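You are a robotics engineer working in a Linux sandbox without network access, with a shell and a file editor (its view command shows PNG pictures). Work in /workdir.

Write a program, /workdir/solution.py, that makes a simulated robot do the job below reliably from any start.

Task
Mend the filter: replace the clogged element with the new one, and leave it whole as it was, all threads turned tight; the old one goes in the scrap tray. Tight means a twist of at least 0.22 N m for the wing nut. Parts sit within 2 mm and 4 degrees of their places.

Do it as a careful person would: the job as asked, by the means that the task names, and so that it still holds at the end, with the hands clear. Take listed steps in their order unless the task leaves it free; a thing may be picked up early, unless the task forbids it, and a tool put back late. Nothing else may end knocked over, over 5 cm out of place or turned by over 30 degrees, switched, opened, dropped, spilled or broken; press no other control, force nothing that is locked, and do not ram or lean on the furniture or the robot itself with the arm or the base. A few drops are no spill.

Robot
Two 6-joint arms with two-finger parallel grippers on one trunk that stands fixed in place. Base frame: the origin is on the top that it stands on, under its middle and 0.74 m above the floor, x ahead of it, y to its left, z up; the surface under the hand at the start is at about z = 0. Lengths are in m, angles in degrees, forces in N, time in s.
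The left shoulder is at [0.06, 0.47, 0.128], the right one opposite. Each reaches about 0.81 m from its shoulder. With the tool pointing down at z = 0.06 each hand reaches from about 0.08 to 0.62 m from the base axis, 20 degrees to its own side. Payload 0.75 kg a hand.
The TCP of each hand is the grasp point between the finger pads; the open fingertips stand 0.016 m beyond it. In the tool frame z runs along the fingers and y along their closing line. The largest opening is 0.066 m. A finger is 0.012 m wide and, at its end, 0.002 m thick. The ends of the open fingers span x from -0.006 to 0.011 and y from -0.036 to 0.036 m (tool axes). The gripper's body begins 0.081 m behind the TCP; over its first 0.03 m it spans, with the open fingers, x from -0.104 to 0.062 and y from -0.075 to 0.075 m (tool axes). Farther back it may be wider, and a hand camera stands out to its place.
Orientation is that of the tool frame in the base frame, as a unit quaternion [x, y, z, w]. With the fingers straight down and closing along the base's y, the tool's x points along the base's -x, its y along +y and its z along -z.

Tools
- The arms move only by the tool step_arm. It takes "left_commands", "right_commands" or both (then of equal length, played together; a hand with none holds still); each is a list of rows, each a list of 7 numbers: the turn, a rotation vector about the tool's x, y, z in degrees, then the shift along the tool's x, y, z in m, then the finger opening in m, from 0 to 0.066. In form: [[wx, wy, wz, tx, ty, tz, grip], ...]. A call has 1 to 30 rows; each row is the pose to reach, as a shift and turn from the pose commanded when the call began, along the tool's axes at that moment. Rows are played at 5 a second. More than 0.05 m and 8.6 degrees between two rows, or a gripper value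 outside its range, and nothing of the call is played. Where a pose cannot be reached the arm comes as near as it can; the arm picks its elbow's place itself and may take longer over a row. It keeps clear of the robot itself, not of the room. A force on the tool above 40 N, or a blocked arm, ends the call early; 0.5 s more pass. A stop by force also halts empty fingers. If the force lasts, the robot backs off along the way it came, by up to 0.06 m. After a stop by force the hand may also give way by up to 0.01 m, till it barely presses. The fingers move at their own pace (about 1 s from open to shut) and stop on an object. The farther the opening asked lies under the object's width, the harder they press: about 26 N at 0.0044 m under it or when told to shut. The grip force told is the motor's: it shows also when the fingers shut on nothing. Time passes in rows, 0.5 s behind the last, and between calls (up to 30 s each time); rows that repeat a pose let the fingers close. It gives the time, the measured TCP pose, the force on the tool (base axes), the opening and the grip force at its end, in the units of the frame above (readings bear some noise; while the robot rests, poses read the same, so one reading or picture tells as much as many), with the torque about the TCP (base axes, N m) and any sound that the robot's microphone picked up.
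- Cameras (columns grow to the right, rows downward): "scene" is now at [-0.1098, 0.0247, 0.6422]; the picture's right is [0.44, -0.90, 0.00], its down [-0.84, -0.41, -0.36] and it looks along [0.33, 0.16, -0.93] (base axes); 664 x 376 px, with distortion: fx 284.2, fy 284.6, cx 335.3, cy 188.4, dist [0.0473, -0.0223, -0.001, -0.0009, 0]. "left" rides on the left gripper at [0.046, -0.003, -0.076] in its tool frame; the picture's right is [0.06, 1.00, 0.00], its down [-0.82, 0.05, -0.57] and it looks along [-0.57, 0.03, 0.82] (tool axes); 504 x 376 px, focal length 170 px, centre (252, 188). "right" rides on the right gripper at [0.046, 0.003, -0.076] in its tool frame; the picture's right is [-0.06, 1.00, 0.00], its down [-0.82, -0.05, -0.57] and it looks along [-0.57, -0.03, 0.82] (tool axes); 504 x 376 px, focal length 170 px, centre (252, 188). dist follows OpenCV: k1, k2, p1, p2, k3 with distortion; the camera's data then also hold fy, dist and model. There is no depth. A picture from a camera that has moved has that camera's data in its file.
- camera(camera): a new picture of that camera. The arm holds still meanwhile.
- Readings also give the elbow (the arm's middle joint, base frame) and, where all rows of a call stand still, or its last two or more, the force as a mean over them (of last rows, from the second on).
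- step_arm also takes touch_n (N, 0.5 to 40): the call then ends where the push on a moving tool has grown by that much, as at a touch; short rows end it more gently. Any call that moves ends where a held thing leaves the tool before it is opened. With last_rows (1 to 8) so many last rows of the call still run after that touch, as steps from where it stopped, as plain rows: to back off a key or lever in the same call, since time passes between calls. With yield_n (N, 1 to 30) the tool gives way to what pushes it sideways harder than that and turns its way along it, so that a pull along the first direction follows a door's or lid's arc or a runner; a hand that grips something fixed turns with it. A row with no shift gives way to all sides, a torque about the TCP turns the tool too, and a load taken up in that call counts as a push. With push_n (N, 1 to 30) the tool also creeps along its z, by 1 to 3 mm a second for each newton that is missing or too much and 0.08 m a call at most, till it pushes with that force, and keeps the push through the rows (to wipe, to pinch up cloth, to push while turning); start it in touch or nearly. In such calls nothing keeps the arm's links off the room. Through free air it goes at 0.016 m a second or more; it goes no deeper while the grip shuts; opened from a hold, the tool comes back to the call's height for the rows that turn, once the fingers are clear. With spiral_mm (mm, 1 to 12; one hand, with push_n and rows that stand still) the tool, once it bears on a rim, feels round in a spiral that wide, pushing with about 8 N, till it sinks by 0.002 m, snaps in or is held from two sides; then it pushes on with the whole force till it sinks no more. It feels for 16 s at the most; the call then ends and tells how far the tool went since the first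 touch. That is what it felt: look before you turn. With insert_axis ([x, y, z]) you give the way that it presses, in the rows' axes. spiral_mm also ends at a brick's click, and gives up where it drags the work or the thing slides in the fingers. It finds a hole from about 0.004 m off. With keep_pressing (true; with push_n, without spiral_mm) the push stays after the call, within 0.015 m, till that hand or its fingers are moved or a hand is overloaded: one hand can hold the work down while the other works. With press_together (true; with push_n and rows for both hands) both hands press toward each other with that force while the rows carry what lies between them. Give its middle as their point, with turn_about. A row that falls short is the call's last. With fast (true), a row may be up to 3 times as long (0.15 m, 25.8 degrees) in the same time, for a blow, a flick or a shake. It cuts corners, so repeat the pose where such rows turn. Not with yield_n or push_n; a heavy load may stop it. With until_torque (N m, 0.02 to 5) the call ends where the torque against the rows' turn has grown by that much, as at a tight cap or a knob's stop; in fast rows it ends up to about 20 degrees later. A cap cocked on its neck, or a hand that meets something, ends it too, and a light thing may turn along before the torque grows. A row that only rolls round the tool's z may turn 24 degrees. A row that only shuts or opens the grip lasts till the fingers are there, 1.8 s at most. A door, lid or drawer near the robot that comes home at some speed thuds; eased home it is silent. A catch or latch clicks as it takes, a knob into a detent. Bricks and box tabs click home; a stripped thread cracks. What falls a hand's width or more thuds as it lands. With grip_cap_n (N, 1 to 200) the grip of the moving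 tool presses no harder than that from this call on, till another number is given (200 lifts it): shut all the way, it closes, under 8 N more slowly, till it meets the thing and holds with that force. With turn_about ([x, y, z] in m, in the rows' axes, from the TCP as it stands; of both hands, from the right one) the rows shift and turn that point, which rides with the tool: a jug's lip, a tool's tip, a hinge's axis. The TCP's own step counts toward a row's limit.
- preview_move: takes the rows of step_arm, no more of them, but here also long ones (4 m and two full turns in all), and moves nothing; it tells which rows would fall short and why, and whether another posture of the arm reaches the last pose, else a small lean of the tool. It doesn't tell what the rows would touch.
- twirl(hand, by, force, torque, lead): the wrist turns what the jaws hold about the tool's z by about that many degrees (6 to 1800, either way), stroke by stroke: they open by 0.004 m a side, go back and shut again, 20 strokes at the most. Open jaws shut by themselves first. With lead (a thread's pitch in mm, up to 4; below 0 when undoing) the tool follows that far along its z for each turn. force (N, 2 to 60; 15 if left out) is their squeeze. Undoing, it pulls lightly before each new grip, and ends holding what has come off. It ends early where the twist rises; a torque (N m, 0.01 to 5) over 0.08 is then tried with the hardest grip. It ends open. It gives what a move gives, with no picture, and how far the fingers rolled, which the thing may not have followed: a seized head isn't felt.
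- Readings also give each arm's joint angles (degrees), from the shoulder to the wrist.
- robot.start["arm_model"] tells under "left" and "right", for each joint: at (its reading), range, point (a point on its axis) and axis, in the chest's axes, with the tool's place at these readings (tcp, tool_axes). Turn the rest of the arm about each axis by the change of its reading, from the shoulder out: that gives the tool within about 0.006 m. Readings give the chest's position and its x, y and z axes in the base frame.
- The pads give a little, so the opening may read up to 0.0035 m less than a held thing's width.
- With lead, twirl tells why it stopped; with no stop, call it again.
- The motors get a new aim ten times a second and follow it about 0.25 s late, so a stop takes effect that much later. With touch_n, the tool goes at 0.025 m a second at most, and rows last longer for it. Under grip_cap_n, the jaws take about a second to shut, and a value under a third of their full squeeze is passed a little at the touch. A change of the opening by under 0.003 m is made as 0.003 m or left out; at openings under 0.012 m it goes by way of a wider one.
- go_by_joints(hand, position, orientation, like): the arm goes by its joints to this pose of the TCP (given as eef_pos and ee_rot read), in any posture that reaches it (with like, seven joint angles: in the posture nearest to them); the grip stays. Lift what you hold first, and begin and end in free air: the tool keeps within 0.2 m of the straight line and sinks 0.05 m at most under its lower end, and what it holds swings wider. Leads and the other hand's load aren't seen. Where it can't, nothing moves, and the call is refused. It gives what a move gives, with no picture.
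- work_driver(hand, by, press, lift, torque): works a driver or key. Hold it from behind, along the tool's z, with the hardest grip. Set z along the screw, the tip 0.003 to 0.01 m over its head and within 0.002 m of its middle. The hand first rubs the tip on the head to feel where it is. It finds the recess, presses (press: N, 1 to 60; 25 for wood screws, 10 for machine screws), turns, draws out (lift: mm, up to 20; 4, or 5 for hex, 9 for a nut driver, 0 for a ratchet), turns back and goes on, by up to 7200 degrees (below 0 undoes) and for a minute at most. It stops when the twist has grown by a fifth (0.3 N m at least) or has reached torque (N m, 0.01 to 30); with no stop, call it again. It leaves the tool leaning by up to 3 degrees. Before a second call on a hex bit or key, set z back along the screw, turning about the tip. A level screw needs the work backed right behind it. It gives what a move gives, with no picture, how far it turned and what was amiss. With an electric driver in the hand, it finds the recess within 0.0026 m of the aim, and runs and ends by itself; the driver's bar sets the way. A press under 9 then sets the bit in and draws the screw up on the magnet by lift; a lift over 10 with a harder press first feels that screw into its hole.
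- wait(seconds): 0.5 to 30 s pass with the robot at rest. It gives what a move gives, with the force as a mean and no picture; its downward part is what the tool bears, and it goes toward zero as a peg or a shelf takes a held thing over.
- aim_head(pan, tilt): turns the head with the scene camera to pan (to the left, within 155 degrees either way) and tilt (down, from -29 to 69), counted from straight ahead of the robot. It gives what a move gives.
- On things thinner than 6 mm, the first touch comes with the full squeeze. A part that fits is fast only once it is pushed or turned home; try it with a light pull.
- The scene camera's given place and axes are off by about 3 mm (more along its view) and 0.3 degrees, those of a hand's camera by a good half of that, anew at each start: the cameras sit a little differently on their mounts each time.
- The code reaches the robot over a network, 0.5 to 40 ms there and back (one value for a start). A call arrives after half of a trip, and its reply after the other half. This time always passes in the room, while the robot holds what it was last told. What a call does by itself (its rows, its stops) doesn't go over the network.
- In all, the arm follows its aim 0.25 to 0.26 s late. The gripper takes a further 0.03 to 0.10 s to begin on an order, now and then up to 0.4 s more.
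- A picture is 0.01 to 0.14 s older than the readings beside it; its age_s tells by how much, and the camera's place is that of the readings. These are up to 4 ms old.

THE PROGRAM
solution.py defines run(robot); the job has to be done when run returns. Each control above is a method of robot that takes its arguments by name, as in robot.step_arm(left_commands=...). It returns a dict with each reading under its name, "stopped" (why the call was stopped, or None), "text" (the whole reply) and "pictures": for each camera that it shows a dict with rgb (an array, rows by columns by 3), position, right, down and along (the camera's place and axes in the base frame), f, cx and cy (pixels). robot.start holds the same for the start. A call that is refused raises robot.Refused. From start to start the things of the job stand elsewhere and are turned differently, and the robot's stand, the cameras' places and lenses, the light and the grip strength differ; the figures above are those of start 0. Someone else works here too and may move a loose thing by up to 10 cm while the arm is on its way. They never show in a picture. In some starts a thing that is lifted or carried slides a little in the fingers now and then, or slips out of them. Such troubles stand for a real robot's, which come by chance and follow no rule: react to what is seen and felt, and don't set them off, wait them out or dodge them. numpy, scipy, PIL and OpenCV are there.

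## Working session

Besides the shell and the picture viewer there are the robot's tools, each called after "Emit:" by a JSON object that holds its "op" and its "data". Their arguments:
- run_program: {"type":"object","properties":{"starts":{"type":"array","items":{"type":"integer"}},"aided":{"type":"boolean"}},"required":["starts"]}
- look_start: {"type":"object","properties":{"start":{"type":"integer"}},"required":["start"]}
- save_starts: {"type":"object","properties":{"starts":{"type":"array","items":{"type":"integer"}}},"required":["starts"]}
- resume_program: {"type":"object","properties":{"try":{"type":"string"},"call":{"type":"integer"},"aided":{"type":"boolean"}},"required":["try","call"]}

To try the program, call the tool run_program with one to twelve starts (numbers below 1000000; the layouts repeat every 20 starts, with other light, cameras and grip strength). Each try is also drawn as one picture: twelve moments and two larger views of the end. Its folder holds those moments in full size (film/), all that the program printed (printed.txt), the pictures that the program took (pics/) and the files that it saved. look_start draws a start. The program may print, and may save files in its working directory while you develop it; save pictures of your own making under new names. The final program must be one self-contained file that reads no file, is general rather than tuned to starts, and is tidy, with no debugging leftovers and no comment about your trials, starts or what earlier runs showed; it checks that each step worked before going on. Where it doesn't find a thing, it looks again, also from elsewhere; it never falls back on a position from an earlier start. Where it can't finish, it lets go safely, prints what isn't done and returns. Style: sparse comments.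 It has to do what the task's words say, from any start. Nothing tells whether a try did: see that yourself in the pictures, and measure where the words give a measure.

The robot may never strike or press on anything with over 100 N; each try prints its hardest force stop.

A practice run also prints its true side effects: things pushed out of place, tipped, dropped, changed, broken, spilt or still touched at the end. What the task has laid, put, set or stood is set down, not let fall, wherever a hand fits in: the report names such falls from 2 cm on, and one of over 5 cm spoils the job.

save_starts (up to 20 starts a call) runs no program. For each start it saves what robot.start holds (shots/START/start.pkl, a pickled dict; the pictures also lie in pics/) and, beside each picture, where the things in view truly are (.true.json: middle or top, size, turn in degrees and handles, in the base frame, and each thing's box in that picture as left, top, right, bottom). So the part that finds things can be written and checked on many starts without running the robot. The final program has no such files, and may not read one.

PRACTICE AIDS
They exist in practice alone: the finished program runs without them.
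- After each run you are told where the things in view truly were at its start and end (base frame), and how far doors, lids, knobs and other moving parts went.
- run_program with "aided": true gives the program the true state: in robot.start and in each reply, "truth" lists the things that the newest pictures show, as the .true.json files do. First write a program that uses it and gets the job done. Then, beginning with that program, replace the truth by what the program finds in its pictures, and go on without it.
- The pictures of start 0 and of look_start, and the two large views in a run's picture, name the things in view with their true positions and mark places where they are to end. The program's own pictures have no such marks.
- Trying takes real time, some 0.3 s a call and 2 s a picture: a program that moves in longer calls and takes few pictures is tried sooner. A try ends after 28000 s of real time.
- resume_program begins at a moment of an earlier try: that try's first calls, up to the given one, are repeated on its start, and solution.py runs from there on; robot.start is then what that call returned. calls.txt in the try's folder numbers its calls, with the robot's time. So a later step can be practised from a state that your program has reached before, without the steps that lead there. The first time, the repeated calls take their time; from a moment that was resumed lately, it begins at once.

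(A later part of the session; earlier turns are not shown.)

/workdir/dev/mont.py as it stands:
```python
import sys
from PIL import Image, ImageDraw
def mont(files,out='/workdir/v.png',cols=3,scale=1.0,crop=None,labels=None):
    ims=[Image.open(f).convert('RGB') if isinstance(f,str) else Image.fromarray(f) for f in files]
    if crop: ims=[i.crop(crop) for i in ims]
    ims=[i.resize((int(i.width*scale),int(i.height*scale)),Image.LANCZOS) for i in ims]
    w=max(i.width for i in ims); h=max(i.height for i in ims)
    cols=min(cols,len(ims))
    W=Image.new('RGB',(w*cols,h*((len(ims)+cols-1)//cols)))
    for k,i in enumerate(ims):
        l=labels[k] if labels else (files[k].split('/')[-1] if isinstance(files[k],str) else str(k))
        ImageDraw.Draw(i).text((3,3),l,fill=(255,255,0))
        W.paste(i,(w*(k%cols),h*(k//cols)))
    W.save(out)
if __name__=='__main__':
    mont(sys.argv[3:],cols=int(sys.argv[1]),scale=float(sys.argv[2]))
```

Emit:
{"op": "run_program", "data": {"starts": [601,602,605,606,608,613,614,617,619,621,630,636], "aided": false}}

```text
start 601: the program ran to its end; ended at 511 s after 294 calls; force stops 0; side effects: none; picture: runs/040_start601/film.png
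truly, at the start (base frame, m): new element middle [0.196, -0.11, 0.028], turned 138.0 degrees; filter cover middle [0.36, -0.12, 0.067], turned -90.0 degrees; wing nut middle [0.36, -0.12, 0.116], turned -90.0 degrees; scrap tray top [0.363, 0.004, 0.004], turned 82.0 degrees; scrap tray middle [0.363, 0.004, 0.015], turned 82.0 degrees; filter leaflet middle [0.588, -0.115, 0.133], turned -100.0 degrees; gauging probe middle [0.27, 0.37, 0.066], turned -90.0 degrees
truly, at the end (base frame, m): new element middle [0.36, -0.12, 0.062], turned 140.0 degrees; filter cover middle [0.359, -0.12, 0.067], turned -83.0 degrees; wing nut middle [0.36, -0.12, 0.116], turned -78.0 degrees; clogged element middle [0.362, 0.003, 0.032], turned -87.0 degrees; scrap tray top [0.363, 0.004, 0.004], turned 82.0 degrees; gauging probe middle [0.27, 0.37, 0.066], turned -90.0 degrees; probe slide middle [0.409, 0.432, 0.079], slid to 0.0 (shut 0.0, open 0.042); swing arm middle [0.423, 0.447, 0.08], turned to 80.0 degrees (shut 0.0, open 80.0); copper test workpiece middle [0.36, 0.73, 0.008], turned -90.0 degrees; probe leaflet middle [0.619, 0.54, 0.133], turned -90.0 degrees
truly, parts that move: probe slide slides from 0 (shut) to 42 (open) mm: 0 at the start, 0 to 0 on the way, 0 at the end; swing arm turns from 0 (shut) to 80 (open) degrees: 80 at the start, 80 to 80 on the way, 80 at the end

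start 602: the program ran to its end; ended at 504 s after 295 calls; force stops 0; side effects: none; picture: runs/040_start602/film.png
truly, at the start (base frame, m): new element middle [0.099, -0.188, 0.028], turned 12.0 degrees; filter cover middle [0.26, -0.22, 0.067], turned -90.0 degrees; wing nut middle [0.26, -0.22, 0.116], turned -90.0 degrees; scrap tray top [0.155, 0.072, 0.004], turned -112.0 degrees; swing arm middle [0.323, 0.347, 0.08], turned to 80.0 degrees (shut 0.0, open 80.0); probe slide middle [0.309, 0.332, 0.079], slid to 0.0 (shut 0.0, open 0.042); probe leaflet middle [0.519, 0.44, 0.133], turned -90.0 degrees; gauging probe middle [0.17, 0.27, 0.066], turned -90.0 degrees; copper test workpiece middle [0.26, 0.63, 0.008], turned -90.0 degrees; filter leaflet middle [0.454, -0.111, 0.133], turned -92.0 degrees
truly, at the end (base frame, m): filter cover middle [0.26, -0.22, 0.067], turned -87.0 degrees; wing nut middle [0.26, -0.22, 0.116], turned -66.0 degrees; clogged element middle [0.158, 0.071, 0.032], turned -90.0 degrees; scrap tray top [0.155, 0.072, 0.004], turned -112.0 degrees; swing arm middle [0.323, 0.347, 0.08], turned to 80.0 degrees (shut 0.0, open 80.0); probe slide middle [0.309, 0.332, 0.079], slid to 0.0 (shut 0.0, open 0.042); gauging probe middle [0.17, 0.27, 0.066], turned -90.0 degrees; probe leaflet middle [0.519, 0.44, 0.133], turned -90.0 degrees; copper test workpiece middle [0.26, 0.63, 0.008], turned -90.0 degrees
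truly, parts that move: swing arm turns from 0 (shut) to 80 (open) degrees: 80 at the start, 80 to 80 on the way, 80 at the end; probe slide slides from 0 (shut) to 42 (open) mm: 0 at the start, 0 to 0 on the way, 0 at the end

start 605: the program ran to its end; ended at 487 s after 298 calls; force stops 0; side effects: none; picture: runs/040_start605/film.png
truly, at the start (base frame, m): new element middle [0.234, -0.131, 0.028], turned -164.0 degrees; filter cover middle [0.36, -0.17, 0.067], turned -90.0 degrees; wing nut middle [0.36, -0.17, 0.116], turned -90.0 degrees; scrap tray top [0.35, 0.139, 0.004], turned -55.0 degrees; scrap tray middle [0.35, 0.139, 0.015], turned -55.0 degrees; gauging probe middle [0.27, 0.32, 0.066], turned -90.0 degrees; filter leaflet middle [0.585, -0.243, 0.133], turned -78.0 degrees; probe slide middle [0.409, 0.382, 0.079], slid to 0.0 (shut 0.0, open 0.042); swing arm middle [0.423, 0.397, 0.08], turned to 80.0 degrees (shut 0.0, open 80.0)
truly, at the end (base frame, m): new element middle [0.36, -0.169, 0.062], turned -165.0 degrees; filter cover middle [0.36, -0.17, 0.067], turned -89.0 degrees; wing nut middle [0.36, -0.17, 0.116], turned -64.0 degrees; clogged element middle [0.35, 0.141, 0.032], turned -58.0 degrees; scrap tray top [0.35, 0.139, 0.004], turned -55.0 degrees; gauging probe middle [0.27, 0.32, 0.066], turned -90.0 degrees; probe slide middle [0.409, 0.382, 0.079], slid to 0.0 (shut 0.0, open 0.042); swing arm middle [0.423, 0.397, 0.08], turned to 80.0 degrees (shut 0.0, open 80.0); copper test workpiece middle [0.36, 0.68, 0.008], turned -90.0 degrees; probe leaflet middle [0.619, 0.49, 0.133], turned -90.0 degrees; filter leaflet middle [0.585, -0.243, 0.133], turned -78.0 degrees; scrap tray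 middle [0.35, 0.139, 0.015], turned -55.0 degrees
truly, parts that move: probe slide slides from 0 (shut) to 42 (open) mm: 0 at the start, 0 to 0 on the way, 0 at the end; swing arm turns from 0 (shut) to 80 (open) degrees: 80 at the start, 80 to 80 on the way, 80 at the end

start 606: the program ran to its end; ended at 519 s after 309 calls; force stops 0; side effects: none; picture: runs/040_start606/film.png
truly, at the start (base frame, m): new element middle [0.317, -0.024, 0.028], turned 140.0 degrees; filter cover middle [0.31, -0.12, 0.067], turned -90.0 degrees; wing nut middle [0.31, -0.12, 0.116], turned -90.0 degrees; scrap tray top [0.215, 0.08, 0.004], turned -178.0 degrees; scrap tray middle [0.215, 0.08, 0.015], turned -178.0 degrees; filter leaflet middle [0.527, -0.251, 0.133], turned -87.0 degrees; gauging probe middle [0.22, 0.37, 0.066], turned -90.0 degrees; probe slide middle [0.359, 0.432, 0.079], slid to 0.0 (shut 0.0, open 0.042); swing arm middle [0.373, 0.447, 0.08], turned to 80.0 degrees (shut 0.0, open 80.0)
truly, at the end (base frame, m): new element middle [0.31, -0.12, 0.062], turned 110.0 degrees; filter cover middle [0.31, -0.12, 0.067], turned -90.0 degrees; wing nut middle [0.31, -0.12, 0.116], turned -62.0 degrees; clogged element middle [0.214, 0.081, 0.032], turned -120.0 degrees; scrap tray top [0.215, 0.08, 0.004], turned -178.0 degrees; probe slide middle [0.359, 0.432, 0.079], slid to 0.0 (shut 0.0, open 0.042); swing arm middle [0.373, 0.447, 0.08], turned to 80.0 degrees (shut 0.0, open 80.0); gauging probe middle [0.22, 0.37, 0.066], turned -90.0 degrees; probe leaflet middle [0.569, 0.54, 0.133], turned -90.0 degrees; copper test workpiece middle [0.31, 0.73, 0.008], turned -90.0 degrees; filter leaflet middle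 [0.527, -0.251, 0.133], turned -87.0 degrees
truly, parts that move: probe slide slides from 0 (shut) to 42 (open) mm: 0 at the start, 0 to 0 on the way, 0 at the end; swing arm turns from 0 (shut) to 80 (open) degrees: 80 at the start, 80 to 80 on the way, 80 at the end

start 608: the program ran to its end; ended at 488 s after 288 calls; force stops 0; side effects: none; picture: runs/040_start608/film.png
truly, at the start (base frame, m): new element middle [0.1, -0.13, 0.028], turned 159.0 degrees; filter cover middle [0.26, -0.17, 0.067], turned -90.0 degrees; wing nut middle [0.26, -0.17, 0.116], turned -90.0 degrees; scrap tray top [0.259, 0.008, 0.004], turned -77.0 degrees; swing arm middle [0.323, 0.397, 0.08], turned to 80.0 degrees (shut 0.0, open 80.0); probe slide middle [0.309, 0.382, 0.079], slid to 0.0 (shut 0.0, open 0.042); gauging probe middle [0.17, 0.32, 0.066], turned -90.0 degrees; probe leaflet middle [0.519, 0.49, 0.133], turned -90.0 degrees; filter leaflet middle [0.505, -0.18, 0.133], turned -88.0 degrees; copper test workpiece middle [0.26, 0.68, 0.008], turned -90.0 degrees
truly, at the end (base frame, m): filter cover middle [0.26, -0.17, 0.067], turned -91.0 degrees; wing nut middle [0.26, -0.17, 0.116], turned -72.0 degrees; clogged element middle [0.257, 0.01, 0.032], turned -90.0 degrees; scrap tray top [0.259, 0.008, 0.004], turned -77.0 degrees; swing arm middle [0.323, 0.397, 0.08], turned to 80.0 degrees (shut 0.0, open 80.0); probe slide middle [0.309, 0.382, 0.079], slid to 0.0 (shut 0.0, open 0.042); gauging probe middle [0.17, 0.32, 0.066], turned -90.0 degrees; probe leaflet middle [0.519, 0.49, 0.133], turned -90.0 degrees; copper test workpiece middle [0.26, 0.68, 0.008], turned -90.0 degrees; filter leaflet middle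 [0.505, -0.18, 0.133], turned -88.0 degrees
truly, parts that move: swing arm turns from 0 (shut) to 80 (open) degrees: 80 at the start, 80 to 80 on the way, 80 at the end; probe slide slides from 0 (shut) to 42 (open) mm: 0 at the start, 0 to 0 on the way, 0 at the end

start 613: the program ran to its end; ended at 582 s after 361 calls; force stops 0; side effects: none; picture: runs/040_start613/film.png
truly, at the start (base frame, m): new element middle [0.235, 0.067, 0.028], turned 117.0 degrees; filter cover middle [0.31, -0.07, 0.067], turned -90.0 degrees; wing nut middle [0.31, -0.07, 0.116], turned -90.0 degrees; scrap tray top [0.249, 0.207, 0.004], turned -104.0 degrees; scrap tray middle [0.249, 0.207, 0.015], turned -104.0 degrees; gauging probe middle [0.22, 0.42, 0.066], turned -90.0 degrees; probe slide middle [0.359, 0.482, 0.079], slid to 0.0 (shut 0.0, open 0.042); filter leaflet middle [0.517, -0.103, 0.133], turned -81.0 degrees; swing arm middle [0.373, 0.497, 0.08], turned to 80.0 degrees (shut 0.0, open 80.0)
truly, at the end (base frame, m): new element middle [0.235, 0.067, 0.028], turned 117.0 degrees; filter cover middle [0.31, -0.07, 0.067], turned -91.0 degrees; wing nut middle [0.31, -0.07, 0.12], turned 83.0 degrees; scrap tray top [0.249, 0.207, 0.004], turned -104.0 degrees; gauging probe middle [0.22, 0.42, 0.066], turned -90.0 degrees; probe slide middle [0.359, 0.482, 0.079], slid to 0.0 (shut 0.0, open 0.042); swing arm middle [0.373, 0.497, 0.08], turned to 80.0 degrees (shut 0.0, open 80.0); probe leaflet middle [0.569, 0.59, 0.133], turned -90.0 degrees; scrap tray middle [0.249, 0.207, 0.015], turned -104.0 degrees; copper test workpiece middle [0.31, 0.78, 0.008], turned -90.0 degrees
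truly, parts that move: probe slide slides from 0 (shut) to 42 (open) mm: 0 at the start, 0 to 0 on the way, 0 at the end; swing arm turns from 0 (shut) to 80 (open) degrees: 80 at the start, 80 to 80 on the way, 80 at the end

start 614: the program ran to its end; ended at 494 s after 294 calls; force stops 0; side effects: none; picture: runs/040_start614/film.png
truly, at the start (base frame, m): new element middle [0.178, -0.023, 0.028], turned 67.0 degrees; filter cover middle [0.31, -0.12, 0.067], turned -90.0 degrees; wing nut middle [0.31, -0.12, 0.116], turned -90.0 degrees; scrap tray top [0.43, 0.111, 0.004], turned -106.0 degrees; scrap tray middle [0.43, 0.111, 0.015], turned -106.0 degrees; filter leaflet middle [0.554, -0.216, 0.133], turned -94.0 degrees; gauging probe middle [0.22, 0.37, 0.066], turned -90.0 degrees; probe slide middle [0.359, 0.432, 0.079], slid to 0.0 (shut 0.0, open 0.042); swing arm middle [0.373, 0.447, 0.08], turned to 80.0 degrees (shut 0.0, open 80.0)
truly, at the end (base frame, m): new element middle [0.309, -0.12, 0.062], turned 67.0 degrees; filter cover middle [0.31, -0.119, 0.067], turned -90.0 degrees; wing nut middle [0.31, -0.12, 0.116], turned -70.0 degrees; clogged element middle [0.431, 0.111, 0.032], turned -120.0 degrees; scrap tray top [0.43, 0.111, 0.004], turned -106.0 degrees; probe slide middle [0.359, 0.432, 0.079], slid to 0.0 (shut 0.0, open 0.042); swing arm middle [0.373, 0.447, 0.08], turned to 80.0 degrees (shut 0.0, open 80.0); gauging probe middle [0.22, 0.37, 0.066], turned -90.0 degrees; probe leaflet middle [0.569, 0.54, 0.133], turned -90.0 degrees; copper test workpiece middle [0.31, 0.73, 0.008], turned -90.0 degrees; filter leaflet middle [0.554, -0.216, 0.133], turned -94.0 degrees
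truly, parts that move: probe slide slides from 0 (shut) to 42 (open) mm: 0 at the start, 0 to 0 on the way, 0 at the end; swing arm turns from 0 (shut) to 80 (open) degrees: 80 at the start, 80 to 80 on the way, 80 at the end

start 617: the program ran to its end; ended at 495 s after 291 calls; force stops 0; side effects: none; picture: runs/040_start617/film.png
truly, at the start (base frame, m): new element middle [0.33, -0.227, 0.028], turned -105.0 degrees; filter cover middle [0.31, -0.12, 0.067], turned -90.0 degrees; wing nut middle [0.31, -0.12, 0.116], turned -90.0 degrees; scrap tray top [0.307, 0.106, 0.004], turned -121.0 degrees; swing arm middle [0.373, 0.447, 0.08], turned to 80.0 degrees (shut 0.0, open 80.0); probe slide middle [0.359, 0.432, 0.079], slid to 0.0 (shut 0.0, open 0.042); probe leaflet middle [0.569, 0.54, 0.133], turned -90.0 degrees; gauging probe middle [0.22, 0.37, 0.066], turned -90.0 degrees; filter leaflet middle [0.532, -0.225, 0.133], turned -95.0 degrees; copper test workpiece middle [0.31, 0.73, 0.008], turned -90.0 degrees
truly, at the end (base frame, m): filter cover middle [0.31, -0.12, 0.067], turned -90.0 degrees; wing nut middle [0.31, -0.12, 0.116], turned -63.0 degrees; clogged element middle [0.305, 0.109, 0.032], turned -89.0 degrees; scrap tray top [0.307, 0.106, 0.004], turned -121.0 degrees; probe slide middle [0.359, 0.432, 0.079], slid to 0.0 (shut 0.0, open 0.042); swing arm middle [0.373, 0.447, 0.08], turned to 80.0 degrees (shut 0.0, open 80.0); gauging probe middle [0.22, 0.37, 0.066], turned -90.0 degrees; probe leaflet middle [0.569, 0.54, 0.133], turned -90.0 degrees; copper test workpiece middle [0.31, 0.73, 0.008], turned -90.0 degrees; filter leaflet middle [0.532, -0.225, 0.133], turned -95.0 degrees
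truly, parts that move: swing arm turns from 0 (shut) to 80 (open) degrees: 80 at the start, 80 to 80 on the way, 80 at the end; probe slide slides from 0 (shut) to 42 (open) mm: 0 at the start, 0 to 0 on the way, 0 at the end

start 619: the program ran to its end; ended at 510 s after 302 calls; force stops 0; side effects: none; picture: runs/040_start619/film.png
truly, at the start (base frame, m): new element middle [0.124, -0.135, 0.028], turned 96.0 degrees; filter cover middle [0.26, -0.17, 0.067], turned -90.0 degrees; wing nut middle [0.26, -0.17, 0.116], turned -90.0 degrees; scrap tray top [0.249, 0.108, 0.004], turned -82.0 degrees; swing arm middle [0.323, 0.397, 0.08], turned to 80.0 degrees (shut 0.0, open 80.0); probe leaflet middle [0.519, 0.49, 0.133], turned -90.0 degrees; probe slide middle [0.309, 0.382, 0.079], slid to 0.0 (shut 0.0, open 0.042); gauging probe middle [0.17, 0.32, 0.066], turned -90.0 degrees; filter leaflet middle [0.482, -0.176, 0.133], turned -79.0 degrees; copper test workpiece middle [0.26, 0.68, 0.008], turned -90.0 degrees
truly, at the end (base frame, m): filter cover middle [0.26, -0.169, 0.067], turned -90.0 degrees; wing nut middle [0.26, -0.17, 0.116], turned -66.0 degrees; clogged element middle [0.25, 0.108, 0.032], turned -75.0 degrees; scrap tray top [0.249, 0.108, 0.004], turned -82.0 degrees; swing arm middle [0.323, 0.397, 0.08], turned to 80.0 degrees (shut 0.0, open 80.0); probe slide middle [0.309, 0.382, 0.079], slid to 0.0 (shut 0.0, open 0.042); gauging probe middle [0.17, 0.32, 0.066], turned -90.0 degrees; probe leaflet middle [0.519, 0.49, 0.133], turned -90.0 degrees; copper test workpiece middle [0.26, 0.68, 0.008], turned -90.0 degrees; filter leaflet middle [0.482, -0.176, 0.133], turned -79.0 degrees
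truly, parts that move: swing arm turns from 0 (shut) to 80 (open) degrees: 80 at the start, 80 to 80 on the way, 80 at the end; probe slide slides from 0 (shut) to 42 (open) mm: 0 at the start, 0 to 0 on the way, 0 at the end

start 621: the program ran to its end; ended at 487 s after 293 calls; force stops 0; side effects: none; picture: runs/040_start621/film.png
truly, at the start (base frame, m): new element middle [0.196, -0.11, 0.028], turned 138.0 degrees; filter cover middle [0.36, -0.12, 0.067], turned -90.0 degrees; wing nut middle [0.36, -0.12, 0.116], turned -90.0 degrees; scrap tray top [0.363, 0.004, 0.004], turned 82.0 degrees; swing arm middle [0.423, 0.447, 0.08], turned to 80.0 degrees (shut 0.0, open 80.0); probe slide middle [0.409, 0.432, 0.079], slid to 0.0 (shut 0.0, open 0.042); gauging probe middle [0.27, 0.37, 0.066], turned -90.0 degrees; probe leaflet middle [0.619, 0.54, 0.133], turned -90.0 degrees; filter leaflet middle [0.588, -0.115, 0.133], turned -100.0 degrees; copper test workpiece middle [0.36, 0.73, 0.008], turned -90.0 degrees; scrap tray middle [0.363, 0.004, 0.015], turned 82.0 degrees
truly, at the end (base frame, m): filter cover middle [0.36, -0.12, 0.067], turned -89.0 degrees; wing nut middle [0.36, -0.12, 0.116], turned -65.0 degrees; clogged element middle [0.367, 0.004, 0.032], turned -30.0 degrees; scrap tray top [0.363, 0.004, 0.004], turned 82.0 degrees; gauging probe middle [0.27, 0.37, 0.066], turned -90.0 degrees; probe slide middle [0.409, 0.432, 0.079], slid to 0.0 (shut 0.0, open 0.042); swing arm middle [0.423, 0.447, 0.08], turned to 80.0 degrees (shut 0.0, open 80.0); copper test workpiece middle [0.36, 0.73, 0.008], turned -90.0 degrees; probe leaflet middle [0.619, 0.54, 0.133], turned -90.0 degrees
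truly, parts that move: swing arm turns from 0 (shut) to 80 (open) degrees: 80 at the start, 80 to 80 on the way, 80 at the end; probe slide slides from 0 (shut) to 42 (open) mm: 0 at the start, 0 to 0 on the way, 0 at the end

start 630: the program ran to its end; ended at 509 s after 303 calls; force stops 0; side effects: none; picture: runs/040_start630/film.png
truly, at the start (base frame, m): new element middle [0.122, -0.027, 0.028], turned -24.0 degrees; filter cover middle [0.31, -0.07, 0.067], turned -90.0 degrees; wing nut middle [0.31, -0.07, 0.116], turned -90.0 degrees; scrap tray top [0.207, 0.196, 0.004], turned -58.0 degrees; scrap tray middle [0.207, 0.196, 0.015], turned -58.0 degrees; filter leaflet middle [0.534, 0.001, 0.133], turned -96.0 degrees; gauging probe middle [0.22, 0.42, 0.066], turned -90.0 degrees
truly, at the end (base frame, m): filter cover middle [0.311, -0.07, 0.067], turned -74.0 degrees; wing nut middle [0.31, -0.07, 0.116], turned -65.0 degrees; clogged element middle [0.204, 0.199, 0.032], turned -30.0 degrees; scrap tray top [0.207, 0.196, 0.004], turned -58.0 degrees; gauging probe middle [0.22, 0.42, 0.066], turned -90.0 degrees; probe slide middle [0.359, 0.482, 0.079], slid to 0.0 (shut 0.0, open 0.042); swing arm middle [0.373, 0.497, 0.08], turned to 80.0 degrees (shut 0.0, open 80.0); probe leaflet middle [0.569, 0.59, 0.133], turned -90.0 degrees; scrap tray middle [0.207, 0.196, 0.015], turned -58.0 degrees; copper test workpiece middle [0.31, 0.78, 0.008], turned -90.0 degrees
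truly, parts that move: probe slide slides from 0 (shut) to 42 (open) mm: 0 at the start, 0 to 0 on the way, 0 at the end; swing arm turns from 0 (shut) to 80 (open) degrees: 80 at the start, 80 to 80 on the way, 80 at the end

start 636: the program ran to its end; ended at 527 s after 316 calls; force stops 0; side effects: none; picture: runs/040_start636/film.png
truly, at the start (base frame, m): new element middle [0.169, -0.055, 0.028], turned -115.0 degrees; filter cover middle [0.31, -0.12, 0.067], turned -90.0 degrees; wing nut middle [0.31, -0.12, 0.116], turned -90.0 degrees; scrap tray top [0.299, 0.187, 0.004], turned -75.0 degrees; scrap tray middle [0.299, 0.187, 0.015], turned -75.0 degrees; filter leaflet middle [0.539, -0.113, 0.133], turned -85.0 degrees; gauging probe middle [0.22, 0.37, 0.066], turned -90.0 degrees; probe slide middle [0.359, 0.432, 0.079], slid to 0.0 (shut 0.0, open 0.042)
truly, at the end (base frame, m): new element middle [0.31, -0.119, 0.062], turned -115.0 degrees; filter cover middle [0.31, -0.12, 0.067], turned -90.0 degrees; wing nut middle [0.31, -0.12, 0.116], turned -66.0 degrees; clogged element middle [0.3, 0.191, 0.032], turned -47.0 degrees; scrap tray top [0.299, 0.187, 0.004], turned -75.0 degrees; probe slide middle [0.359, 0.432, 0.079], slid to 0.0 (shut 0.0, open 0.042); swing arm middle [0.373, 0.447, 0.08], turned to 80.0 degrees (shut 0.0, open 80.0); gauging probe middle [0.22, 0.37, 0.066], turned -90.0 degrees; probe leaflet middle [0.569, 0.54, 0.133], turned -90.0 degrees; copper test workpiece middle [0.31, 0.73, 0.008], turned -90.0 degrees; scrap tray middle [0.299, 0.187, 0.015], turned -75.0 degrees
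truly, parts that move: probe slide slides from 0 (shut) to 42 (open) mm: 0 at the start, 0 to 0 on the way, 0 at the end; swing arm turns from 0 (shut) to 80 (open) degrees: 80 at the start, 80 to 80 on the way, 80 at the end
```

```bash
cd /workdir; for d in runs/040_*; do echo "== $d"; W=150 ./o $(basename $d) "Trouble|thud|Not done|Traceback|spiral|pull" | head -24; done
```

```text
== runs/040_start601
[76] pull 0.003 1.282 [0.7, 0.3, -0.6]
[82] pull 9.11 10.628 [0.0, -1.1, -5.6]
[83] pull 8.932 19.56 [0.0, -0.8, -5.4]
== runs/040_start602
[76] pull 0.091 0.782 [-2.3, -1.2, 0.3]
[83] pull 12.907 18.495 [-1.1, -2.1, -3.8]
== runs/040_start605
[57] pull 0.398 1.209 [1.3, 1.8, 2.7]
[64] pull 0.822 1.82 [1.3, 1.6, 2.6]
[71] pull 0.198 0.983 [1.9, 1.4, 2.7]
[79] Trouble: the wing nut slipped out of the fingers.
[91] pull 9.192 13.368 [0.1, 0.4, -4.9]
== runs/040_start606
[58] pull 0.505 1.313 [0.1, 0.7, -0.6]
[65] pull 1.692 3.189 [-0.5, -0.6, 0.4]
[67] pull -0.01 3.18 [-0.6, -0.2, 0.1]
[74] pull 2.204 3.319 [-0.6, 0.6, -0.3]
[76] pull 0.003 3.322 [-0.9, -1.1, 0.4]
[86] pull 3.595 5.581 [-1.5, -2.4, -18.1]
[88] pull 0.504 6.085 [1.8, 4.8, 0.5]
[95] pull 10.231 14.947 [0.1, 0.4, -4.8]
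== runs/040_start608
[76] pull 1.588 2.372 [-2.0, -1.4, -1.4]
[78] pull -0.011 2.36 [-1.6, -2.7, -2.8]
[85] pull 9.795 14.798 [-0.9, 0.7, -4.0]
== runs/040_start613
[20] Trouble: the fingers missed the wing nut.
[35] Trouble: the wing nut isn't to be seen on the rod.
[47] Trouble: the wing nut isn't to be seen on the rod.
[58] Trouble: the wing nut isn't to be seen on the rod.
[80] pull 0.1 0.904 [0.9, -0.2, -0.7]
[84] Trouble: the wing nut isn't to be seen on the rod.
[106] Trouble: the wing nut slipped out of the fingers.
[119] pull 0.394 1.102 [4.1, 6.8, 5.3]
[123] Trouble: the wing nut isn't to be seen on the rod.
[135] Trouble: the wing nut isn't to be seen on the rod.
[151] pull 0.595 1.496 [-1.8, -2.6, 1.0]
[155] Trouble: the wing nut isn't to be seen on the rod.
[171] pull 0.398 1.498 [-1.6, -2.5, -0.6]
[175] Trouble: the wing nut isn't to be seen on the rod.
[191] pull 1.201 2.396 [-1.6, -2.6, 0.6]
[195] Trouble: the wing nut isn't to be seen on the rod.
[206] Trouble: the wing nut isn't to be seen on the rod.
[217] Trouble: the wing nut isn't to be seen on the rod.
[228] Trouble: the wing nut isn't to be seen on the rod.
[239] Trouble: the wing nut isn't to be seen on the rod.
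[250] Trouble: the wing nut isn't to be seen on the rod.
[261] Trouble: the wing nut isn't to be seen on the rod.
[272] Trouble: the wing nut isn't to be seen on the rod.
[283] Trouble: the wing nut isn't to be seen on the rod.
== runs/040_start614
[66] pull -0.184 0.751 [-0.5, -1.7, -0.3]
[73] pull -0.09 0.74 [-1.6, -1.8, -4.5]
[81] pull -0.094 1.037 [-0.5, -1.6, -2.1]
[88] pull 10.823 16.024 [-0.2, 0.0, -4.5]
== runs/040_start617
[57] pull 2.918 4.603 [-2.1, -2.7, -17.8]
[59] pull 1.105 5.708 [0.8, 0.0, 0.3]
[66] pull 3.32 6.203 [-2.7, -3.9, -16.9]
[68] pull -0.098 6.105 [3.9, 3.6, 2.8]
[76] pull 0.101 1.205 [4.3, 3.9, 4.5]
[85] pull 1.514 3.104 [2.8, 3.3, 4.9]
[87] pull 0.0 3.104 [3.2, 4.3, 4.0]
[94] pull 8.021 11.432 [-0.2, -0.1, -4.3]
== runs/040_start619
[65] Trouble: the wing nut slipped out of the fingers.
[77] Trouble: the wing nut slipped out of the fingers.
[88] pull 4.764 6.46 [0.3, -2.0, -18.2]
[90] Trouble: the wing nut slipped out of the fingers.
[101] pull 12.153 18.534 [0.9, 0.1, -4.5]
== runs/040_start621
[71] pull -0.005 0.712 [0.3, -0.4, 1.1]
[79] pull 2.321 3.488 [0.6, 0.2, 0.2]
[81] pull -0.0 3.488 [1.8, 0.4, -0.2]
[88] pull 8.995 12.336 [-2.5, -2.1, -3.4]
== runs/040_start630
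[69] pull 0.181 0.865 [3.3, 4.2, 4.4]
[76] Trouble: the wing nut slipped out of the fingers.
[90] pull 0.1 1.36 [3.9, 5.9, 2.5]
[97] pull 8.29 9.955 [1.1, 0.8, -4.6]
[98] pull 7.59 17.545 [-0.1, 1.8, -5.1]
== runs/040_start636
[64] pull 0.319 1.12 [0.9, 2.3, 0.8]
[71] pull 0.404 1.575 [3.0, 3.4, 2.7]
[81] pull 0.228 1.025 [3.4, 4.3, 2.7]
[87] pull 10.909 16.34 [0.6, 0.6, -4.6]
[139] Trouble: the right arm was held up on its way.
```

```bash
cd /workdir; W=190 ./o 040_start613 | sed -n 1,100p
```

```text
[4] found filter [303.17 -67.29 0. ] 0.602
[4] found scrap tray [241.35 207.71 0. ] 0.745
[4] found new element [228.33 67.87 0. ] 0.648
[6] mount 0.664 [ 1.43 -2.85 1.08 0.02 0.01 -0.1 ]
[15] on rod wing nut 0.65 0.92 [ -1.39 1.21 106.16 -0.12 -0.09 90.16]
[18] on rod wing nut 0.41 0.45 [ 3.57 -2.02 111.01 0.08 0.03 89.27]
[20] closed wing nut 0.055 0.017 [ 0.32 2.1 15.19]
[20] Trouble: the fingers missed the wing nut.
[26] on rod wing nut 0.64 0.91 [ -0.45 0.14 105.98 -0.08 -0.09 90.12]
[35] on rod wing nut 0.34 0.35 [ 3.34 -0.56 114.28 0.11 0.1 90.86]
[35] Trouble: the wing nut isn't to be seen on the rod.
[41] on rod wing nut 0.68 0.91 [ 0.01 0.1 105.3 -0.08 -0.08 90.68]
[43] on rod wing nut 0.65 0.93 [ 0.41 0.16 105.41 -0.04 -0.06 90.15]
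[47] on rod wing nut 0.41 0.35 [ 3.89 -0.7 113.77 0.12 0.08 89.86]
[47] Trouble: the wing nut isn't to be seen on the rod.
[53] on rod wing nut 0.67 0.88 [ -0.3 -0.05 105.33 -0.05 -0.07 90.49]
[55] on rod wing nut 0.65 0.91 [ -0.31 0.17 105.78 0. -0.02 90.46]
[58] on rod wing nut 0.39 0.36 [ 3.57 -0.58 113.76 0.12 0.09 91.8 ]
[58] Trouble: the wing nut isn't to be seen on the rod.
[64] on rod wing nut 0.68 0.91 [ 0.12 -0.32 105.05 -0.07 -0.09 90.41]
[66] on rod wing nut 0.65 0.92 [ 0.06 0.05 105.58 -0.02 -0.04 90.01]
[75] on rod wing nut 0.39 0.46 [ 3.29 -0.67 113.73 0.09 0.06 91.23]
[77] closed wing nut 0.016 0.017 [-0.44 1.68 23.13]
[78] stroke 180 0.804 114.543 [-3.9, -8.7, -8.4] [-0.28 0.13 -0.1 ] 128.2
[80] pull 0.1 0.904 [0.9, -0.2, -0.7]
[84] on rod wing nut 0.32 0.34 [ 3.72 -2.05 115.31 0.13 0.07 86.01]
[84] Trouble: the wing nut isn't to be seen on the rod.
[90] on rod wing nut 0.72 0.92 [ -0.36 -0.44 105.99 0.07 0.03 87.93]
[92] on rod wing nut 0.71 0.94 [ -0.02 0.17 105.95 0.02 -0. 87.99]
[101] on rod wing nut 0.41 0.44 [ 3.32 -1.12 114.33 -0.04 -0.07 86.88]
[103] closed wing nut 0.016 0.017 [-0.09 1.56 19.52]
[104] stroke 180 1.305 115.655 [-1.8, -4.8, -2.3] [-0.36 0.03 -0.13] 168.0
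[106] Trouble: the wing nut slipped out of the fingers.
[111] on rod wing nut 0.67 0.93 [ 0.23 -0.01 106.19 -0.1 -0.1 88.4 ]
[114] on rod wing nut 0.41 0.47 [ 3.56 -1.38 114.28 0.11 0.06 87.5 ]
[116] closed wing nut 0.016 0.017 [-1.91 1.98 21.37]
[117] stroke 180 0.708 114.972 [-2.7, -6.4, -0.4] [-0.48 0.2 -0.13] 186.4
[119] pull 0.394 1.102 [4.1, 6.8, 5.3]
[123] on rod wing nut 0.29 0.21 [ 1.62 -0.1 117.79 0.07 0.05 91.53]
[123] Trouble: the wing nut isn't to be seen on the rod.
[130] on rod wing nut 0.78 0.93 [ -0.37 -0.29 106.34 0.05 0. 86.5 ]
[132] on rod wing nut 0.76 0.94 [ -0.14 -0.17 106.84 0.09 0.09 86.28]
[135] on rod wing nut 0.39 0.4 [ 3.04 -1.68 115.01 0.09 0.06 86.8 ]
[135] Trouble: the wing nut isn't to be seen on the rod.
[141] on rod wing nut 0.76 0.92 [ 0.01 -0.01 106.54 0.11 0.06 86.35]
[143] on rod wing nut 0.75 0.94 [ 0.14 0.14 106.86 0.08 0.06 86.36]
[146] on rod wing nut 0.36 0.52 [ 3.46 -1.92 114.32 -0.12 -0.15 85.81]
[148] closed wing nut 0.016 0.017 [-1.9 1.7 20.02]
[149] stroke 180 0.901 115.188 [-8.0, -13.1, -6.1] [-0.36 0. -0.1 ] 237.6
[151] pull 0.595 1.496 [-1.8, -2.6, 1.0]
[155] on rod wing nut 0.27 0.22 [ 0.25 -0.57 117.33 0.08 0.04 95.59]
[155] Trouble: the wing nut isn't to be seen on the rod.
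[161] on rod wing nut 0.77 0.92 [ -0.19 -0.11 106.69 0.06 0.03 86.47]
[163] on rod wing nut 0.76 0.93 [ -0.39 -0.05 106.76 0.02 0.03 86.58]
[166] on rod wing nut 0.32 0.45 [ 3.86 -1.95 114.88 0.18 0.11 86.61]
[168] closed wing nut 0.016 0.017 [-1.99 1.74 20.67]
[169] stroke 180 1.1 115.928 [-3.9, -6.7, -1.0] [-0.43 0.07 -0.1 ] 267.3
[171] pull 0.398 1.498 [-1.6, -2.5, -0.6]
[175] on rod wing nut 0.28 0.24 [ 1.53 -0.25 118.52 0.04 0.05 92.47]
[175] Trouble: the wing nut isn't to be seen on the rod.
[181] on rod wing nut 0.78 0.94 [ -0.57 -0.73 106.8 0.06 0.02 85.54]
[183] on rod wing nut 0.78 0.92 [ 0.51 0.58 107.38 0.03 0.07 85.7 ]
[186] on rod wing nut 0.29 0.45 [ 3.65 -2.36 115.41 0.11 0.05 84.57]
[188] closed wing nut 0.016 0.017 [-0.78 2.22 20.34]
[189] stroke 180 1.195 116.593 [-1.1, -1.8, 0.2] [-0.46 0.05 -0.14] 297.3
[191] pull 1.201 2.396 [-1.6, -2.6, 0.6]
[195] on rod wing nut 0.32 0.34 [ 3.71 -2.37 119.14 0.15 0.08 82.4 ]
[195] Trouble: the wing nut isn't to be seen on the rod.
[201] on rod wing nut 0.78 0.92 [ -0.11 -0.49 107.21 0.24 0.19 85.23]
[203] on rod wing nut 0.78 0.9 [ -0.14 -0.14 107.31 0.1 0.1 85.27]
[206] on rod wing nut 0.3 0.39 [ 4.19 -1.09 117.81 0.13 0.08 84.83]
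[206] Trouble: the wing nut isn't to be seen on the rod.
[212] on rod wing nut 0.78 0.91 [ -0.12 0.13 107.04 0.04 0.02 85.13]
[214] on rod wing nut 0.78 0.9 [ -0. 0.09 107.47 0.08 0.09 85.28]
[217] on rod wing nut 0.3 0.25 [ 1.89 0.31 117.56 0.01 0.03 91.23]
[217] Trouble: the wing nut isn't to be seen on the rod.
[223] on rod wing nut 0.78 0.93 [ 0. -0.36 107.23 0.17 0.16 85.21]
[225] on rod wing nut 0.79 0.93 [ -0.19 -0.09 107.35 0.05 0.07 85.14]
[228] on rod wing nut 0.3 0.33 [ 3.7 -0.79 118.04 0.13 0.11 86.79]
[228] Trouble: the wing nut isn't to be seen on the rod.
[234] on rod wing nut 0.77 0.89 [ -0.09 -0.11 107.01 0.17 0.13 85.55]
[236] on rod wing nut 0.78 0.93 [ 0.24 0.4 107.48 -0. 0.01 85.12]
[239] on rod wing nut 0.39 0.36 [ 2.96 -1.08 118.46 0.15 0.12 85.48]
[239] Trouble: the wing nut isn't to be seen on the rod.
[245] on rod wing nut 0.78 0.92 [ -0.1 -0.41 107.02 0.19 0.14 85.34]
[247] on rod wing nut 0.79 0.92 [ -0.14 -0.54 107.26 0.16 0.14 85.08]
[250] on rod wing nut 0.29 0.37 [ 3.41 -0.93 118.36 0.1 0.06 85.62]
[250] Trouble: the wing nut isn't to be seen on the rod.
[256] on rod wing nut 0.78 0.91 [ -0.05 -0.28 107.06 0.2 0.16 85.3 ]
[258] on rod wing nut 0.77 0.93 [ 0.09 -0.06 107.98 0.05 0.05 85.1 ]
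[261] on rod wing nut 0.38 0.38 [ 2.91 -0.84 118.25 0.15 0.12 85.34]
[261] Trouble: the wing nut isn't to be seen on the rod.
[267] on rod wing nut 0.79 0.91 [ -0.16 -0.25 107.09 0.14 0.12 85.21]
[269] on rod wing nut 0.78 0.94 [ -0.19 0.2 107.61 0.08 0.1 85.29]
[272] on rod wing nut 0.34 0.3 [ 3.13 -0.9 118.44 0.09 0.08 85.48]
[272] Trouble: the wing nut isn't to be seen on the rod.
[278] on rod wing nut 0.78 0.91 [ -0.11 -0.15 107.62 0.2 0.18 85.41]
[280] on rod wing nut 0.78 0.92 [ 0.05 -0.08 107.29 0.02 0.03 85.12]
[283] on rod wing nut 0.32 0.35 [ 3.24 -0.94 118.37 0.08 0.07 85.51]
[283] Trouble: the wing nut isn't to be seen on the rod.
```

```bash
cd /workdir; cat dev/vis.py | head -60; grep -E "sight|calib|mount" runs/040_start613/out.txt; for d in runs/03[03]_* runs/040_*; do echo $(basename $d) $(grep -E "mount" $d/out.txt | cut -c1-70); done
```

```text
import numpy as np, cv2, pickle, json, glob, sys, time
sys.path.insert(0,'/workdir/dev')
from mont import mont
np.set_printoptions(precision=2, suppress=True, linewidth=180)
for _f in ['core','models','arm','job']:
    try: exec(compile(open(f'/workdir/dev/{_f}.py').read(),f'/workdir/dev/{_f}.py','exec'))
    except FileNotFoundError: pass
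def gam(a): return (255*(a/255.)**.7).astype(np.uint8)
def zoom(rgb,box,s,pts=None):
    x0,y0,x1,y1=box
    im=cv2.resize(np.ascontiguousarray(rgb[y0:y1,x0:x1]),None,fx=s,fy=s,interpolation=cv2.INTER_CUBIC)
    cols=[(0,255,0),(255,0,255),(0,255,255),(255,255,0),(255,0,0)]
    for k,P in enumerate(pts or []):
        for u,v in P:
            if np.isfinite(u) and abs(u)<5000 and abs(v)<5000: cv2.circle(im,(int(round((u-x0+.5)*s-.5)),int(round((v-y0+.5)*s-.5))),1,cols[k%5],-1)
    return im
def loadpics(run,cam='right'):
    L=pickle.load(open(run+'/log.pkl','rb')); out=[]; last=None
    for tag,o in L:
        if 'right_eef_pos' in o: last=o
        if cam in o.get('pictures',{}): out.append((tag,o['pictures'][cam],last,o))
    return out
def toolpose(o,side='right'): return frame(o[side+'_eef_pos'],Rot.from_quat(o[side+'_ee_rot']).as_matrix())
def rawrgb(data):
    rgb=np.ascontiguousarray(data['rgb'])
    if 'dist' in data: rgb=cv2.undistort(rgb,np.array([[data['f'],0,data['cx']-.5],[0,data['fy'],data['cy']-.5],[0,0,1]]),np.array(data['dist'],float))
    return rgb
def showfit(fit,pad=8,size=380):
    uv=fit.uv; rgb=rawrgb(fit.pic.data)
    lo=np.maximum(uv.min(0)-pad,0).astype(int); hi=np.minimum(uv.max(0)+pad,rgb.shape[1::-1]).astype(int)
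    good=fit.w>0.5
    return zoom(gam(rgb),(*lo,*hi),size/max(hi-lo),[uv[good],uv[~good]])
K=np.array([1000,1000,1000,1,1,1])
class Replay:
    def __init__(s,run):
        s.L=pickle.load(open(run+'/log.pkl','rb')); s.start=s.L[0][1]; s.i=0
    def __getattr__(s,n):
        def f(**k):
            s.i+=1
            if s.i>=len(s.L): raise StopIteration
            assert s.L[s.i][0]==n,(s.i,s.L[s.i][0],n)
            return s.L[s.i][1]
        return f
FITS=[]
_init=Fit.__init__
def _logged(self,*a,**k): _init(self,*a,**k); self.args=a; FITS.append(self)
Fit.__init__=_logged
[6] mount 0.664 [ 1.43 -2.85  1.08  0.02  0.01 -0.1 ]
[13]   sight 0.69 [-0.09 -5.65  7.97  0.02 -0.38  0.91]
[13]   sight 0.79 [-6.82 -4.47  8.17  0.66 -1.79  0.23]
[13]   sight 0.88 [-8.91 -4.56  2.85  0.33 -0.6   0.34]
[13]   sight 0.79 [ 0.5  -6.    5.56 -0.09  0.21  0.48]
[13] calib [ 0.5   0.52 -1.72  0.48  1.23 -0.37  4.35  4.87  0.37] 7.96
[13]   sight 0.68 [ 0.84  0.89  2.72 -0.42 -0.92  0.39]
[13]   sight 0.77 [-0.34 -0.54  2.66  0.35 -1.13 -0.2 ]
[13]   sight 0.88 [-1.17 -1.91 -1.66 -0.02 -0.22 -0.16]
[13]   sight 0.8 [-0.89  2.04  0.98 -0.45 -0.09 -0.02]
[13] calib [ 0.51  0.51 -1.69  0.48  1.22 -0.33  4.36  4.84  0.37] 7.995
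[13]   sight 0.68 [ 0.72  1.06  2.77 -0.41 -0.91  0.4 ]
[13]   sight 0.78 [-0.42 -0.81  2.58  0.28 -1.07 -0.24]
[13]   sight 0.88 [-1.03 -1.85 -1.68 -0.02 -0.24 -0.14]
[13]   sight 0.79 [-1.06  2.1   0.97 -0.48 -0.05  0.02]
[13] calib [ 0.51  0.54 -1.75  0.47  1.24 -0.37  4.49  4.98  0.39] 8.012
030_start301 [6] mount 0.805 [ 1.03 -0.13 -1.08 -0.08 -0.03 0.02] [283] stop: row 23 : the torque grew by the amount asked; the comma
030_start302 [6] mount 0.826 [-0.74 0.09 -0.08 0.02 0.01 -0.19] [295] stop: row 24 : the torque grew by the amount asked; the comma
030_start304 [6] mount 0.883 [ 1.29 0.86 0.21 -0.04 -0.08 0.06] [299] stop: row 22 : the torque grew by the amount asked; the comma
030_start306 [6] mount 0.858 [-0.87 0.21 1.02 -0.01 -0.04 0.15] [277] stop: row 22 : the torque grew by the amount asked; the comma
030_start307 [6] mount 0.895 [-1.03 0.62 1.25 -0.05 -0.07 -0.01] [263] stop: row 23 : the torque grew by the amount asked; the comma
030_start309 [6] mount 0.849 [ 1.93 -0.21 -1.18 0.06 -0.04 0.2 ] [306] stop: row 24 : the torque grew by the amount asked; the comma
030_start310 [6] mount 0.846 [ 2.31 1.45 2.92 -0.05 0.02 0.13] [286] stop: row 23 : the torque grew by the amount asked; the comma
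030_start311 [6] mount 0.857 [ 1.45 -0.77 -0.73 -0.08 -0.02 -0.07]
030_start312 [6] mount 0.835 [-2.21 -1.5 -1.26 -0.01 -0.06 -0.08] [308] stop: row 24 : the torque grew by the amount asked; the comma
030_start315 [6] mount 0.826 [-1.12 1.15 1.39 -0.04 -0.17 0.01] [292] stop: row 23 : the torque grew by the amount asked; the comma
030_start316 [6] mount 0.883 [-0.38 1.69 2.53 -0.09 -0.12 -0.04] [325] stop: row 24 : the torque grew by the amount asked; the comma
030_start318 [6] mount 0.891 [-2.16 1.89 2.98 0. -0.12 -0.03] [279] stop: row 22 : the torque grew by the amount asked; the comma
033_start311 [6] mount 0.841 [ 1.49 -0.7 -0.75 -0.04 -0.03 -0.06] [293] stop: row 23 : the torque grew by the amount asked; the comma
033_start400 [6] mount 0.814 [ 0.73 -2.1 1.15 0.05 -0.1 0. ] [305] stop: row 23 : the torque grew by the amount asked; the comma [323] stop: row 7 : the torque grew by the amount asked; the comman
033_start403 [6] mount 0.818 [-1.09 -0.94 1.83 0.07 -0.08 0.12] [303] stop: row 23 : the torque grew by the amount asked; the comma
033_start405 [6] mount 0.923 [-0.18 -0.43 2.32 -0.02 -0.02 -0.13] [271] stop: row 22 : the torque grew by the amount asked; the comma
033_start408 [6] mount 0.79 [ 2.07 2.83 -2.4 -0.03 -0.04 0.04] [284] stop: row 24 : the torque grew by the amount asked; the comma [301] stop: row 7 : the torque grew by the amount asked; the comman
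033_start413 [6] mount 0.883 [ 2.16 0.44 1.81 -0.08 -0.04 0.06] [322] stop: row 24 : the torque grew by the amount asked; the comma
033_start414 [6] mount 0.862 [ 0.31 0.91 0.95 0.02 -0.14 0.03] [284] stop: row 23 : the torque grew by the amount asked; the comma
033_start417 [6] mount 0.835 [ 0.6 0.4 -3.76 -0.07 -0.06 -0.1 ] [271] stop: row 23 : the torque grew by the amount asked; the comma
033_start419 [6] mount 0.762 [ 0.92 -0.75 0.05 -0. -0.07 -0.17] [279] stop: row 22 : the torque grew by the amount asked; the comma
033_start422 [6] mount 0.859 [-0.33 1.76 0.78 -0.02 -0.06 -0.22] [292] stop: row 22 : the torque grew by the amount asked; the comma
033_start426 [6] mount 0.85 [-0.96 -1.31 0.24 0. -0.02 0.03] [303] stop: row 22 : the torque grew by the amount asked; the comma
033_start431 [6] mount 0.852 [ 1.22 -0.69 -1.1 0.14 -0.04 -0.02] [307] stop: row 23 : the torque grew by the amount asked; the comma
040_start601 [6] mount 0.801 [-0.85 0.61 0.38 -0.12 -0.14 0.12] [286] stop: row 24 : the torque grew by the amount asked; the comma
040_start602 [6] mount 0.868 [ 1.23 -0.37 1.33 0.03 -0.02 -0.18] [285] stop: row 22 : the torque grew by the amount asked; the comma
040_start605 [6] mount 0.895 [-2.52 1.56 0.03 -0.08 -0.18 -0.08] [288] stop: row 23 : the torque grew by the amount asked; the comma
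040_start606 [6] mount 0.826 [ 0.95 0.73 -0.37 -0.04 -0.04 0.06] [296] stop: row 24 : the torque grew by the amount asked; the comma
040_start608 [6] mount 0.839 [-0.19 -1.45 -3. 0.16 -0.03 0.11] [279] stop: row 24 : the torque grew by the amount asked; the comma
040_start613 [6] mount 0.664 [ 1.43 -2.85 1.08 0.02 0.01 -0.1 ]
040_start614 [6] mount 0.86 [ 0.35 -0.69 0.35 -0.07 0.03 0. ] [284] stop: row 23 : the torque grew by the amount asked; the comma
040_start617 [6] mount 0.844 [ 0.52 0.92 -0.4 -0.02 -0.05 -0.13] [280] stop: row 21 : the torque grew by the amount asked; the comma
040_start619 [6] mount 0.877 [ 0.82 0.11 -1.25 0.08 -0.04 -0.21] [293] stop: row 23 : the torque grew by the amount asked; the comma
040_start621 [6] mount 0.897 [-1.11 0.93 3.16 -0.01 -0.13 -0.05] [283] stop: row 23 : the torque grew by the amount asked; the comma
040_start630 [6] mount 0.765 [ 0.27 0.46 -1.06 -0.02 -0.08 -0.17] [295] stop: row 23 : the torque grew by the amount asked; the comma
040_start636 [6] mount 0.832 [ 0.02 -0.14 0.45 -0.02 -0.04 0.01] [290] stop: row 23 : the torque grew by the amount asked; the comma
```

```bash
cd /workdir; for r in 605 619 630; do W=200 ./o 040_start$r | grep -B6 -A2 "Trouble" | head -40; echo; done; W=200 ./o 040_start636 | grep -B6 -A6 "Trouble"
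```

```text
[69] stroke 180 0.785 112.216 [0.8, 2.0, -9.2] [ 0.1 -0.06 -0.17] 109.0
[71] pull 0.198 0.983 [1.9, 1.4, 2.7]
[75] on rod wing nut 0.78 0.98 [ -1.62 -1.01 111.92 0.13 0.11 85.17]
[76] closed wing nut 0.017 0.017 [-1. -1.64 20.18]
[77] stroke 180 0.875 112.765 [-4.0, -4.6, -11.5] [-0.05 -0.1 -0.1 ] 119.8
[78] stop: row 8 : the held thing left the tool; the commanded pose is now the measured one
[79] Trouble: the wing nut slipped out of the fingers.
[84] on rod wing nut 0.75 0.87 [ -0.1 0.61 111.4 0. 0.01 86.48]
[87] on rod wing nut 0.75 0.94 [ -1.4 -1.22 112.13 0.07 0.04 86.5 ]

[51] stroke 180 0.897 109.916 [-0.1, -1.4, -8.1] [ 0.13 -0.03 -0.09] 86.2
[55] on rod wing nut 0.7 0.99 [ 1.47 0.57 109.52 0.1 0.14 87.9 ]
[57] closed wing nut 0.016 0.017 [ 0.36 0.86 19.87]
[58] stroke 180 0.801 110.319 [0.6, 1.3, -8.1] [ 0.18 0. -0.1 ] 97.1
[63] closed wing nut 0.017 0.017 [ 0.56 0.22 18.56]
[64] stroke 180 1.795 111.938 [-1.8, 0.7, -16.6] [ 0.25 -0.15 -0.08] 107.8
[65] Trouble: the wing nut slipped out of the fingers.
[70] on rod wing nut 0.66 0.88 [ 0.08 -0.23 111.35 0.05 0.05 88.42]
[73] on rod wing nut 0.67 0.98 [ 1.6 0.94 110.88 0.1 0.14 88.47]
[74] closed wing nut 0.017 0.017 [ 0.88 0.92 18.91]
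[75] stroke 180 3.494 114.371 [0.9, 1.8, -13.1] [ 0.18 -0.14 -0.1 ] 125.5
[77] Trouble: the wing nut slipped out of the fingers.
[82] on rod wing nut 0.69 0.91 [ 0.01 0.33 111.2 0.1 0.09 88.01]
[85] on rod wing nut 0.7 0.94 [ 1.5 0.38 110.99 0.09 0.09 87.88]
[86] closed wing nut 0.017 0.017 [ 0.2 1.05 18.21]
[87] stroke 180 1.696 112.685 [-0.2, -1.0, -15.9] [ 0.26 -0.05 -0.09] 143.0
[88] pull 4.764 6.46 [0.3, -2.0, -18.2]
[90] Trouble: the wing nut slipped out of the fingers.
[95] on rod wing nut 0.74 0.89 [ 0.2 0.5 111.42 -0.01 -0.01 85.83]
[98] on rod wing nut 0.77 0.94 [ 1.49 0.62 111.75 0.15 0.16 85.89]

[66] closed wing nut 0.017 0.017 [-1.55 -0.05 19.28]
[67] stroke 180 0.683 110.679 [-7.3, -12.1, -13.7] [ 0.09 0.08 -0.17] 105.1
[69] pull 0.181 0.865 [3.3, 4.2, 4.4]
[73] closed wing nut 0.017 0.017 [ 0.82 -0.27 19.76]
[74] stroke 180 1.169 111.815 [-3.9, -6.1, -15.9] [ 0.32 0.1 -0.17] 116.3
[75] stop: row 8 : the held thing left the tool; the commanded pose is now the measured one
[76] Trouble: the wing nut slipped out of the fingers.
[81] on rod wing nut 0.76 0.9 [ -0.08 0.35 110.56 0.11 0.13 82.35]
[86] on rod wing nut 0.75 0.94 [ 0.23 0.63 111.36 0.17 0.13 82.1 ]

[119] closed collar 0.033 0.033 [-0.68 -1.17 17.76]
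[122] park collar [ 0.21 -0.28 0. ] 90.0 -0.0 -0.06
[124] load collar 0.51 [ 0.96 0.09 0.86 -0.02 0.45 0. ] 0.74 [-0.04 -0.01 2.97 -0.13 -1.17 -0. ]
[125] lowered [ 1.87 0.41 -1.44] [2.0, -0.6, 13.6]
[131] on rod clogged element 0.65 0.75 [ 0.32 0.26 32.97 0.14 -0.2 -0. ]
[134] closed clogged element 0.04 0.04 [26.51 0.32 42.34]
[139] Trouble: the right arm was held up on its way.
[142] park clogged element [0.29 0.02 0. ] 29.942 0.0 39.794
[144] load clogged element 0.81 [ 0.74 0.02 1.2 0.37 1.11 -0. ] 0.81 [ 0.56 0.07 1.5 0.5 1.41 -0. ]
[145] lowered [ 2.42 0.47 -1.8 ] [-0.6, 0.5, 5.8]
[151] seen new element 0.66 0.71 [0.42 0.13 0. ] [169.91 -54.91 -0.63 0.16 0.02 -0. ]
[153] seen new element 0.74 0.61 [ 0.5 -0.66 0. ] [170.45 -55.57 0.04 0.18 -0.08 -0. ]
[155] closed new element 0.04 0.04 [ 0.02 -0.74 51.12]
```

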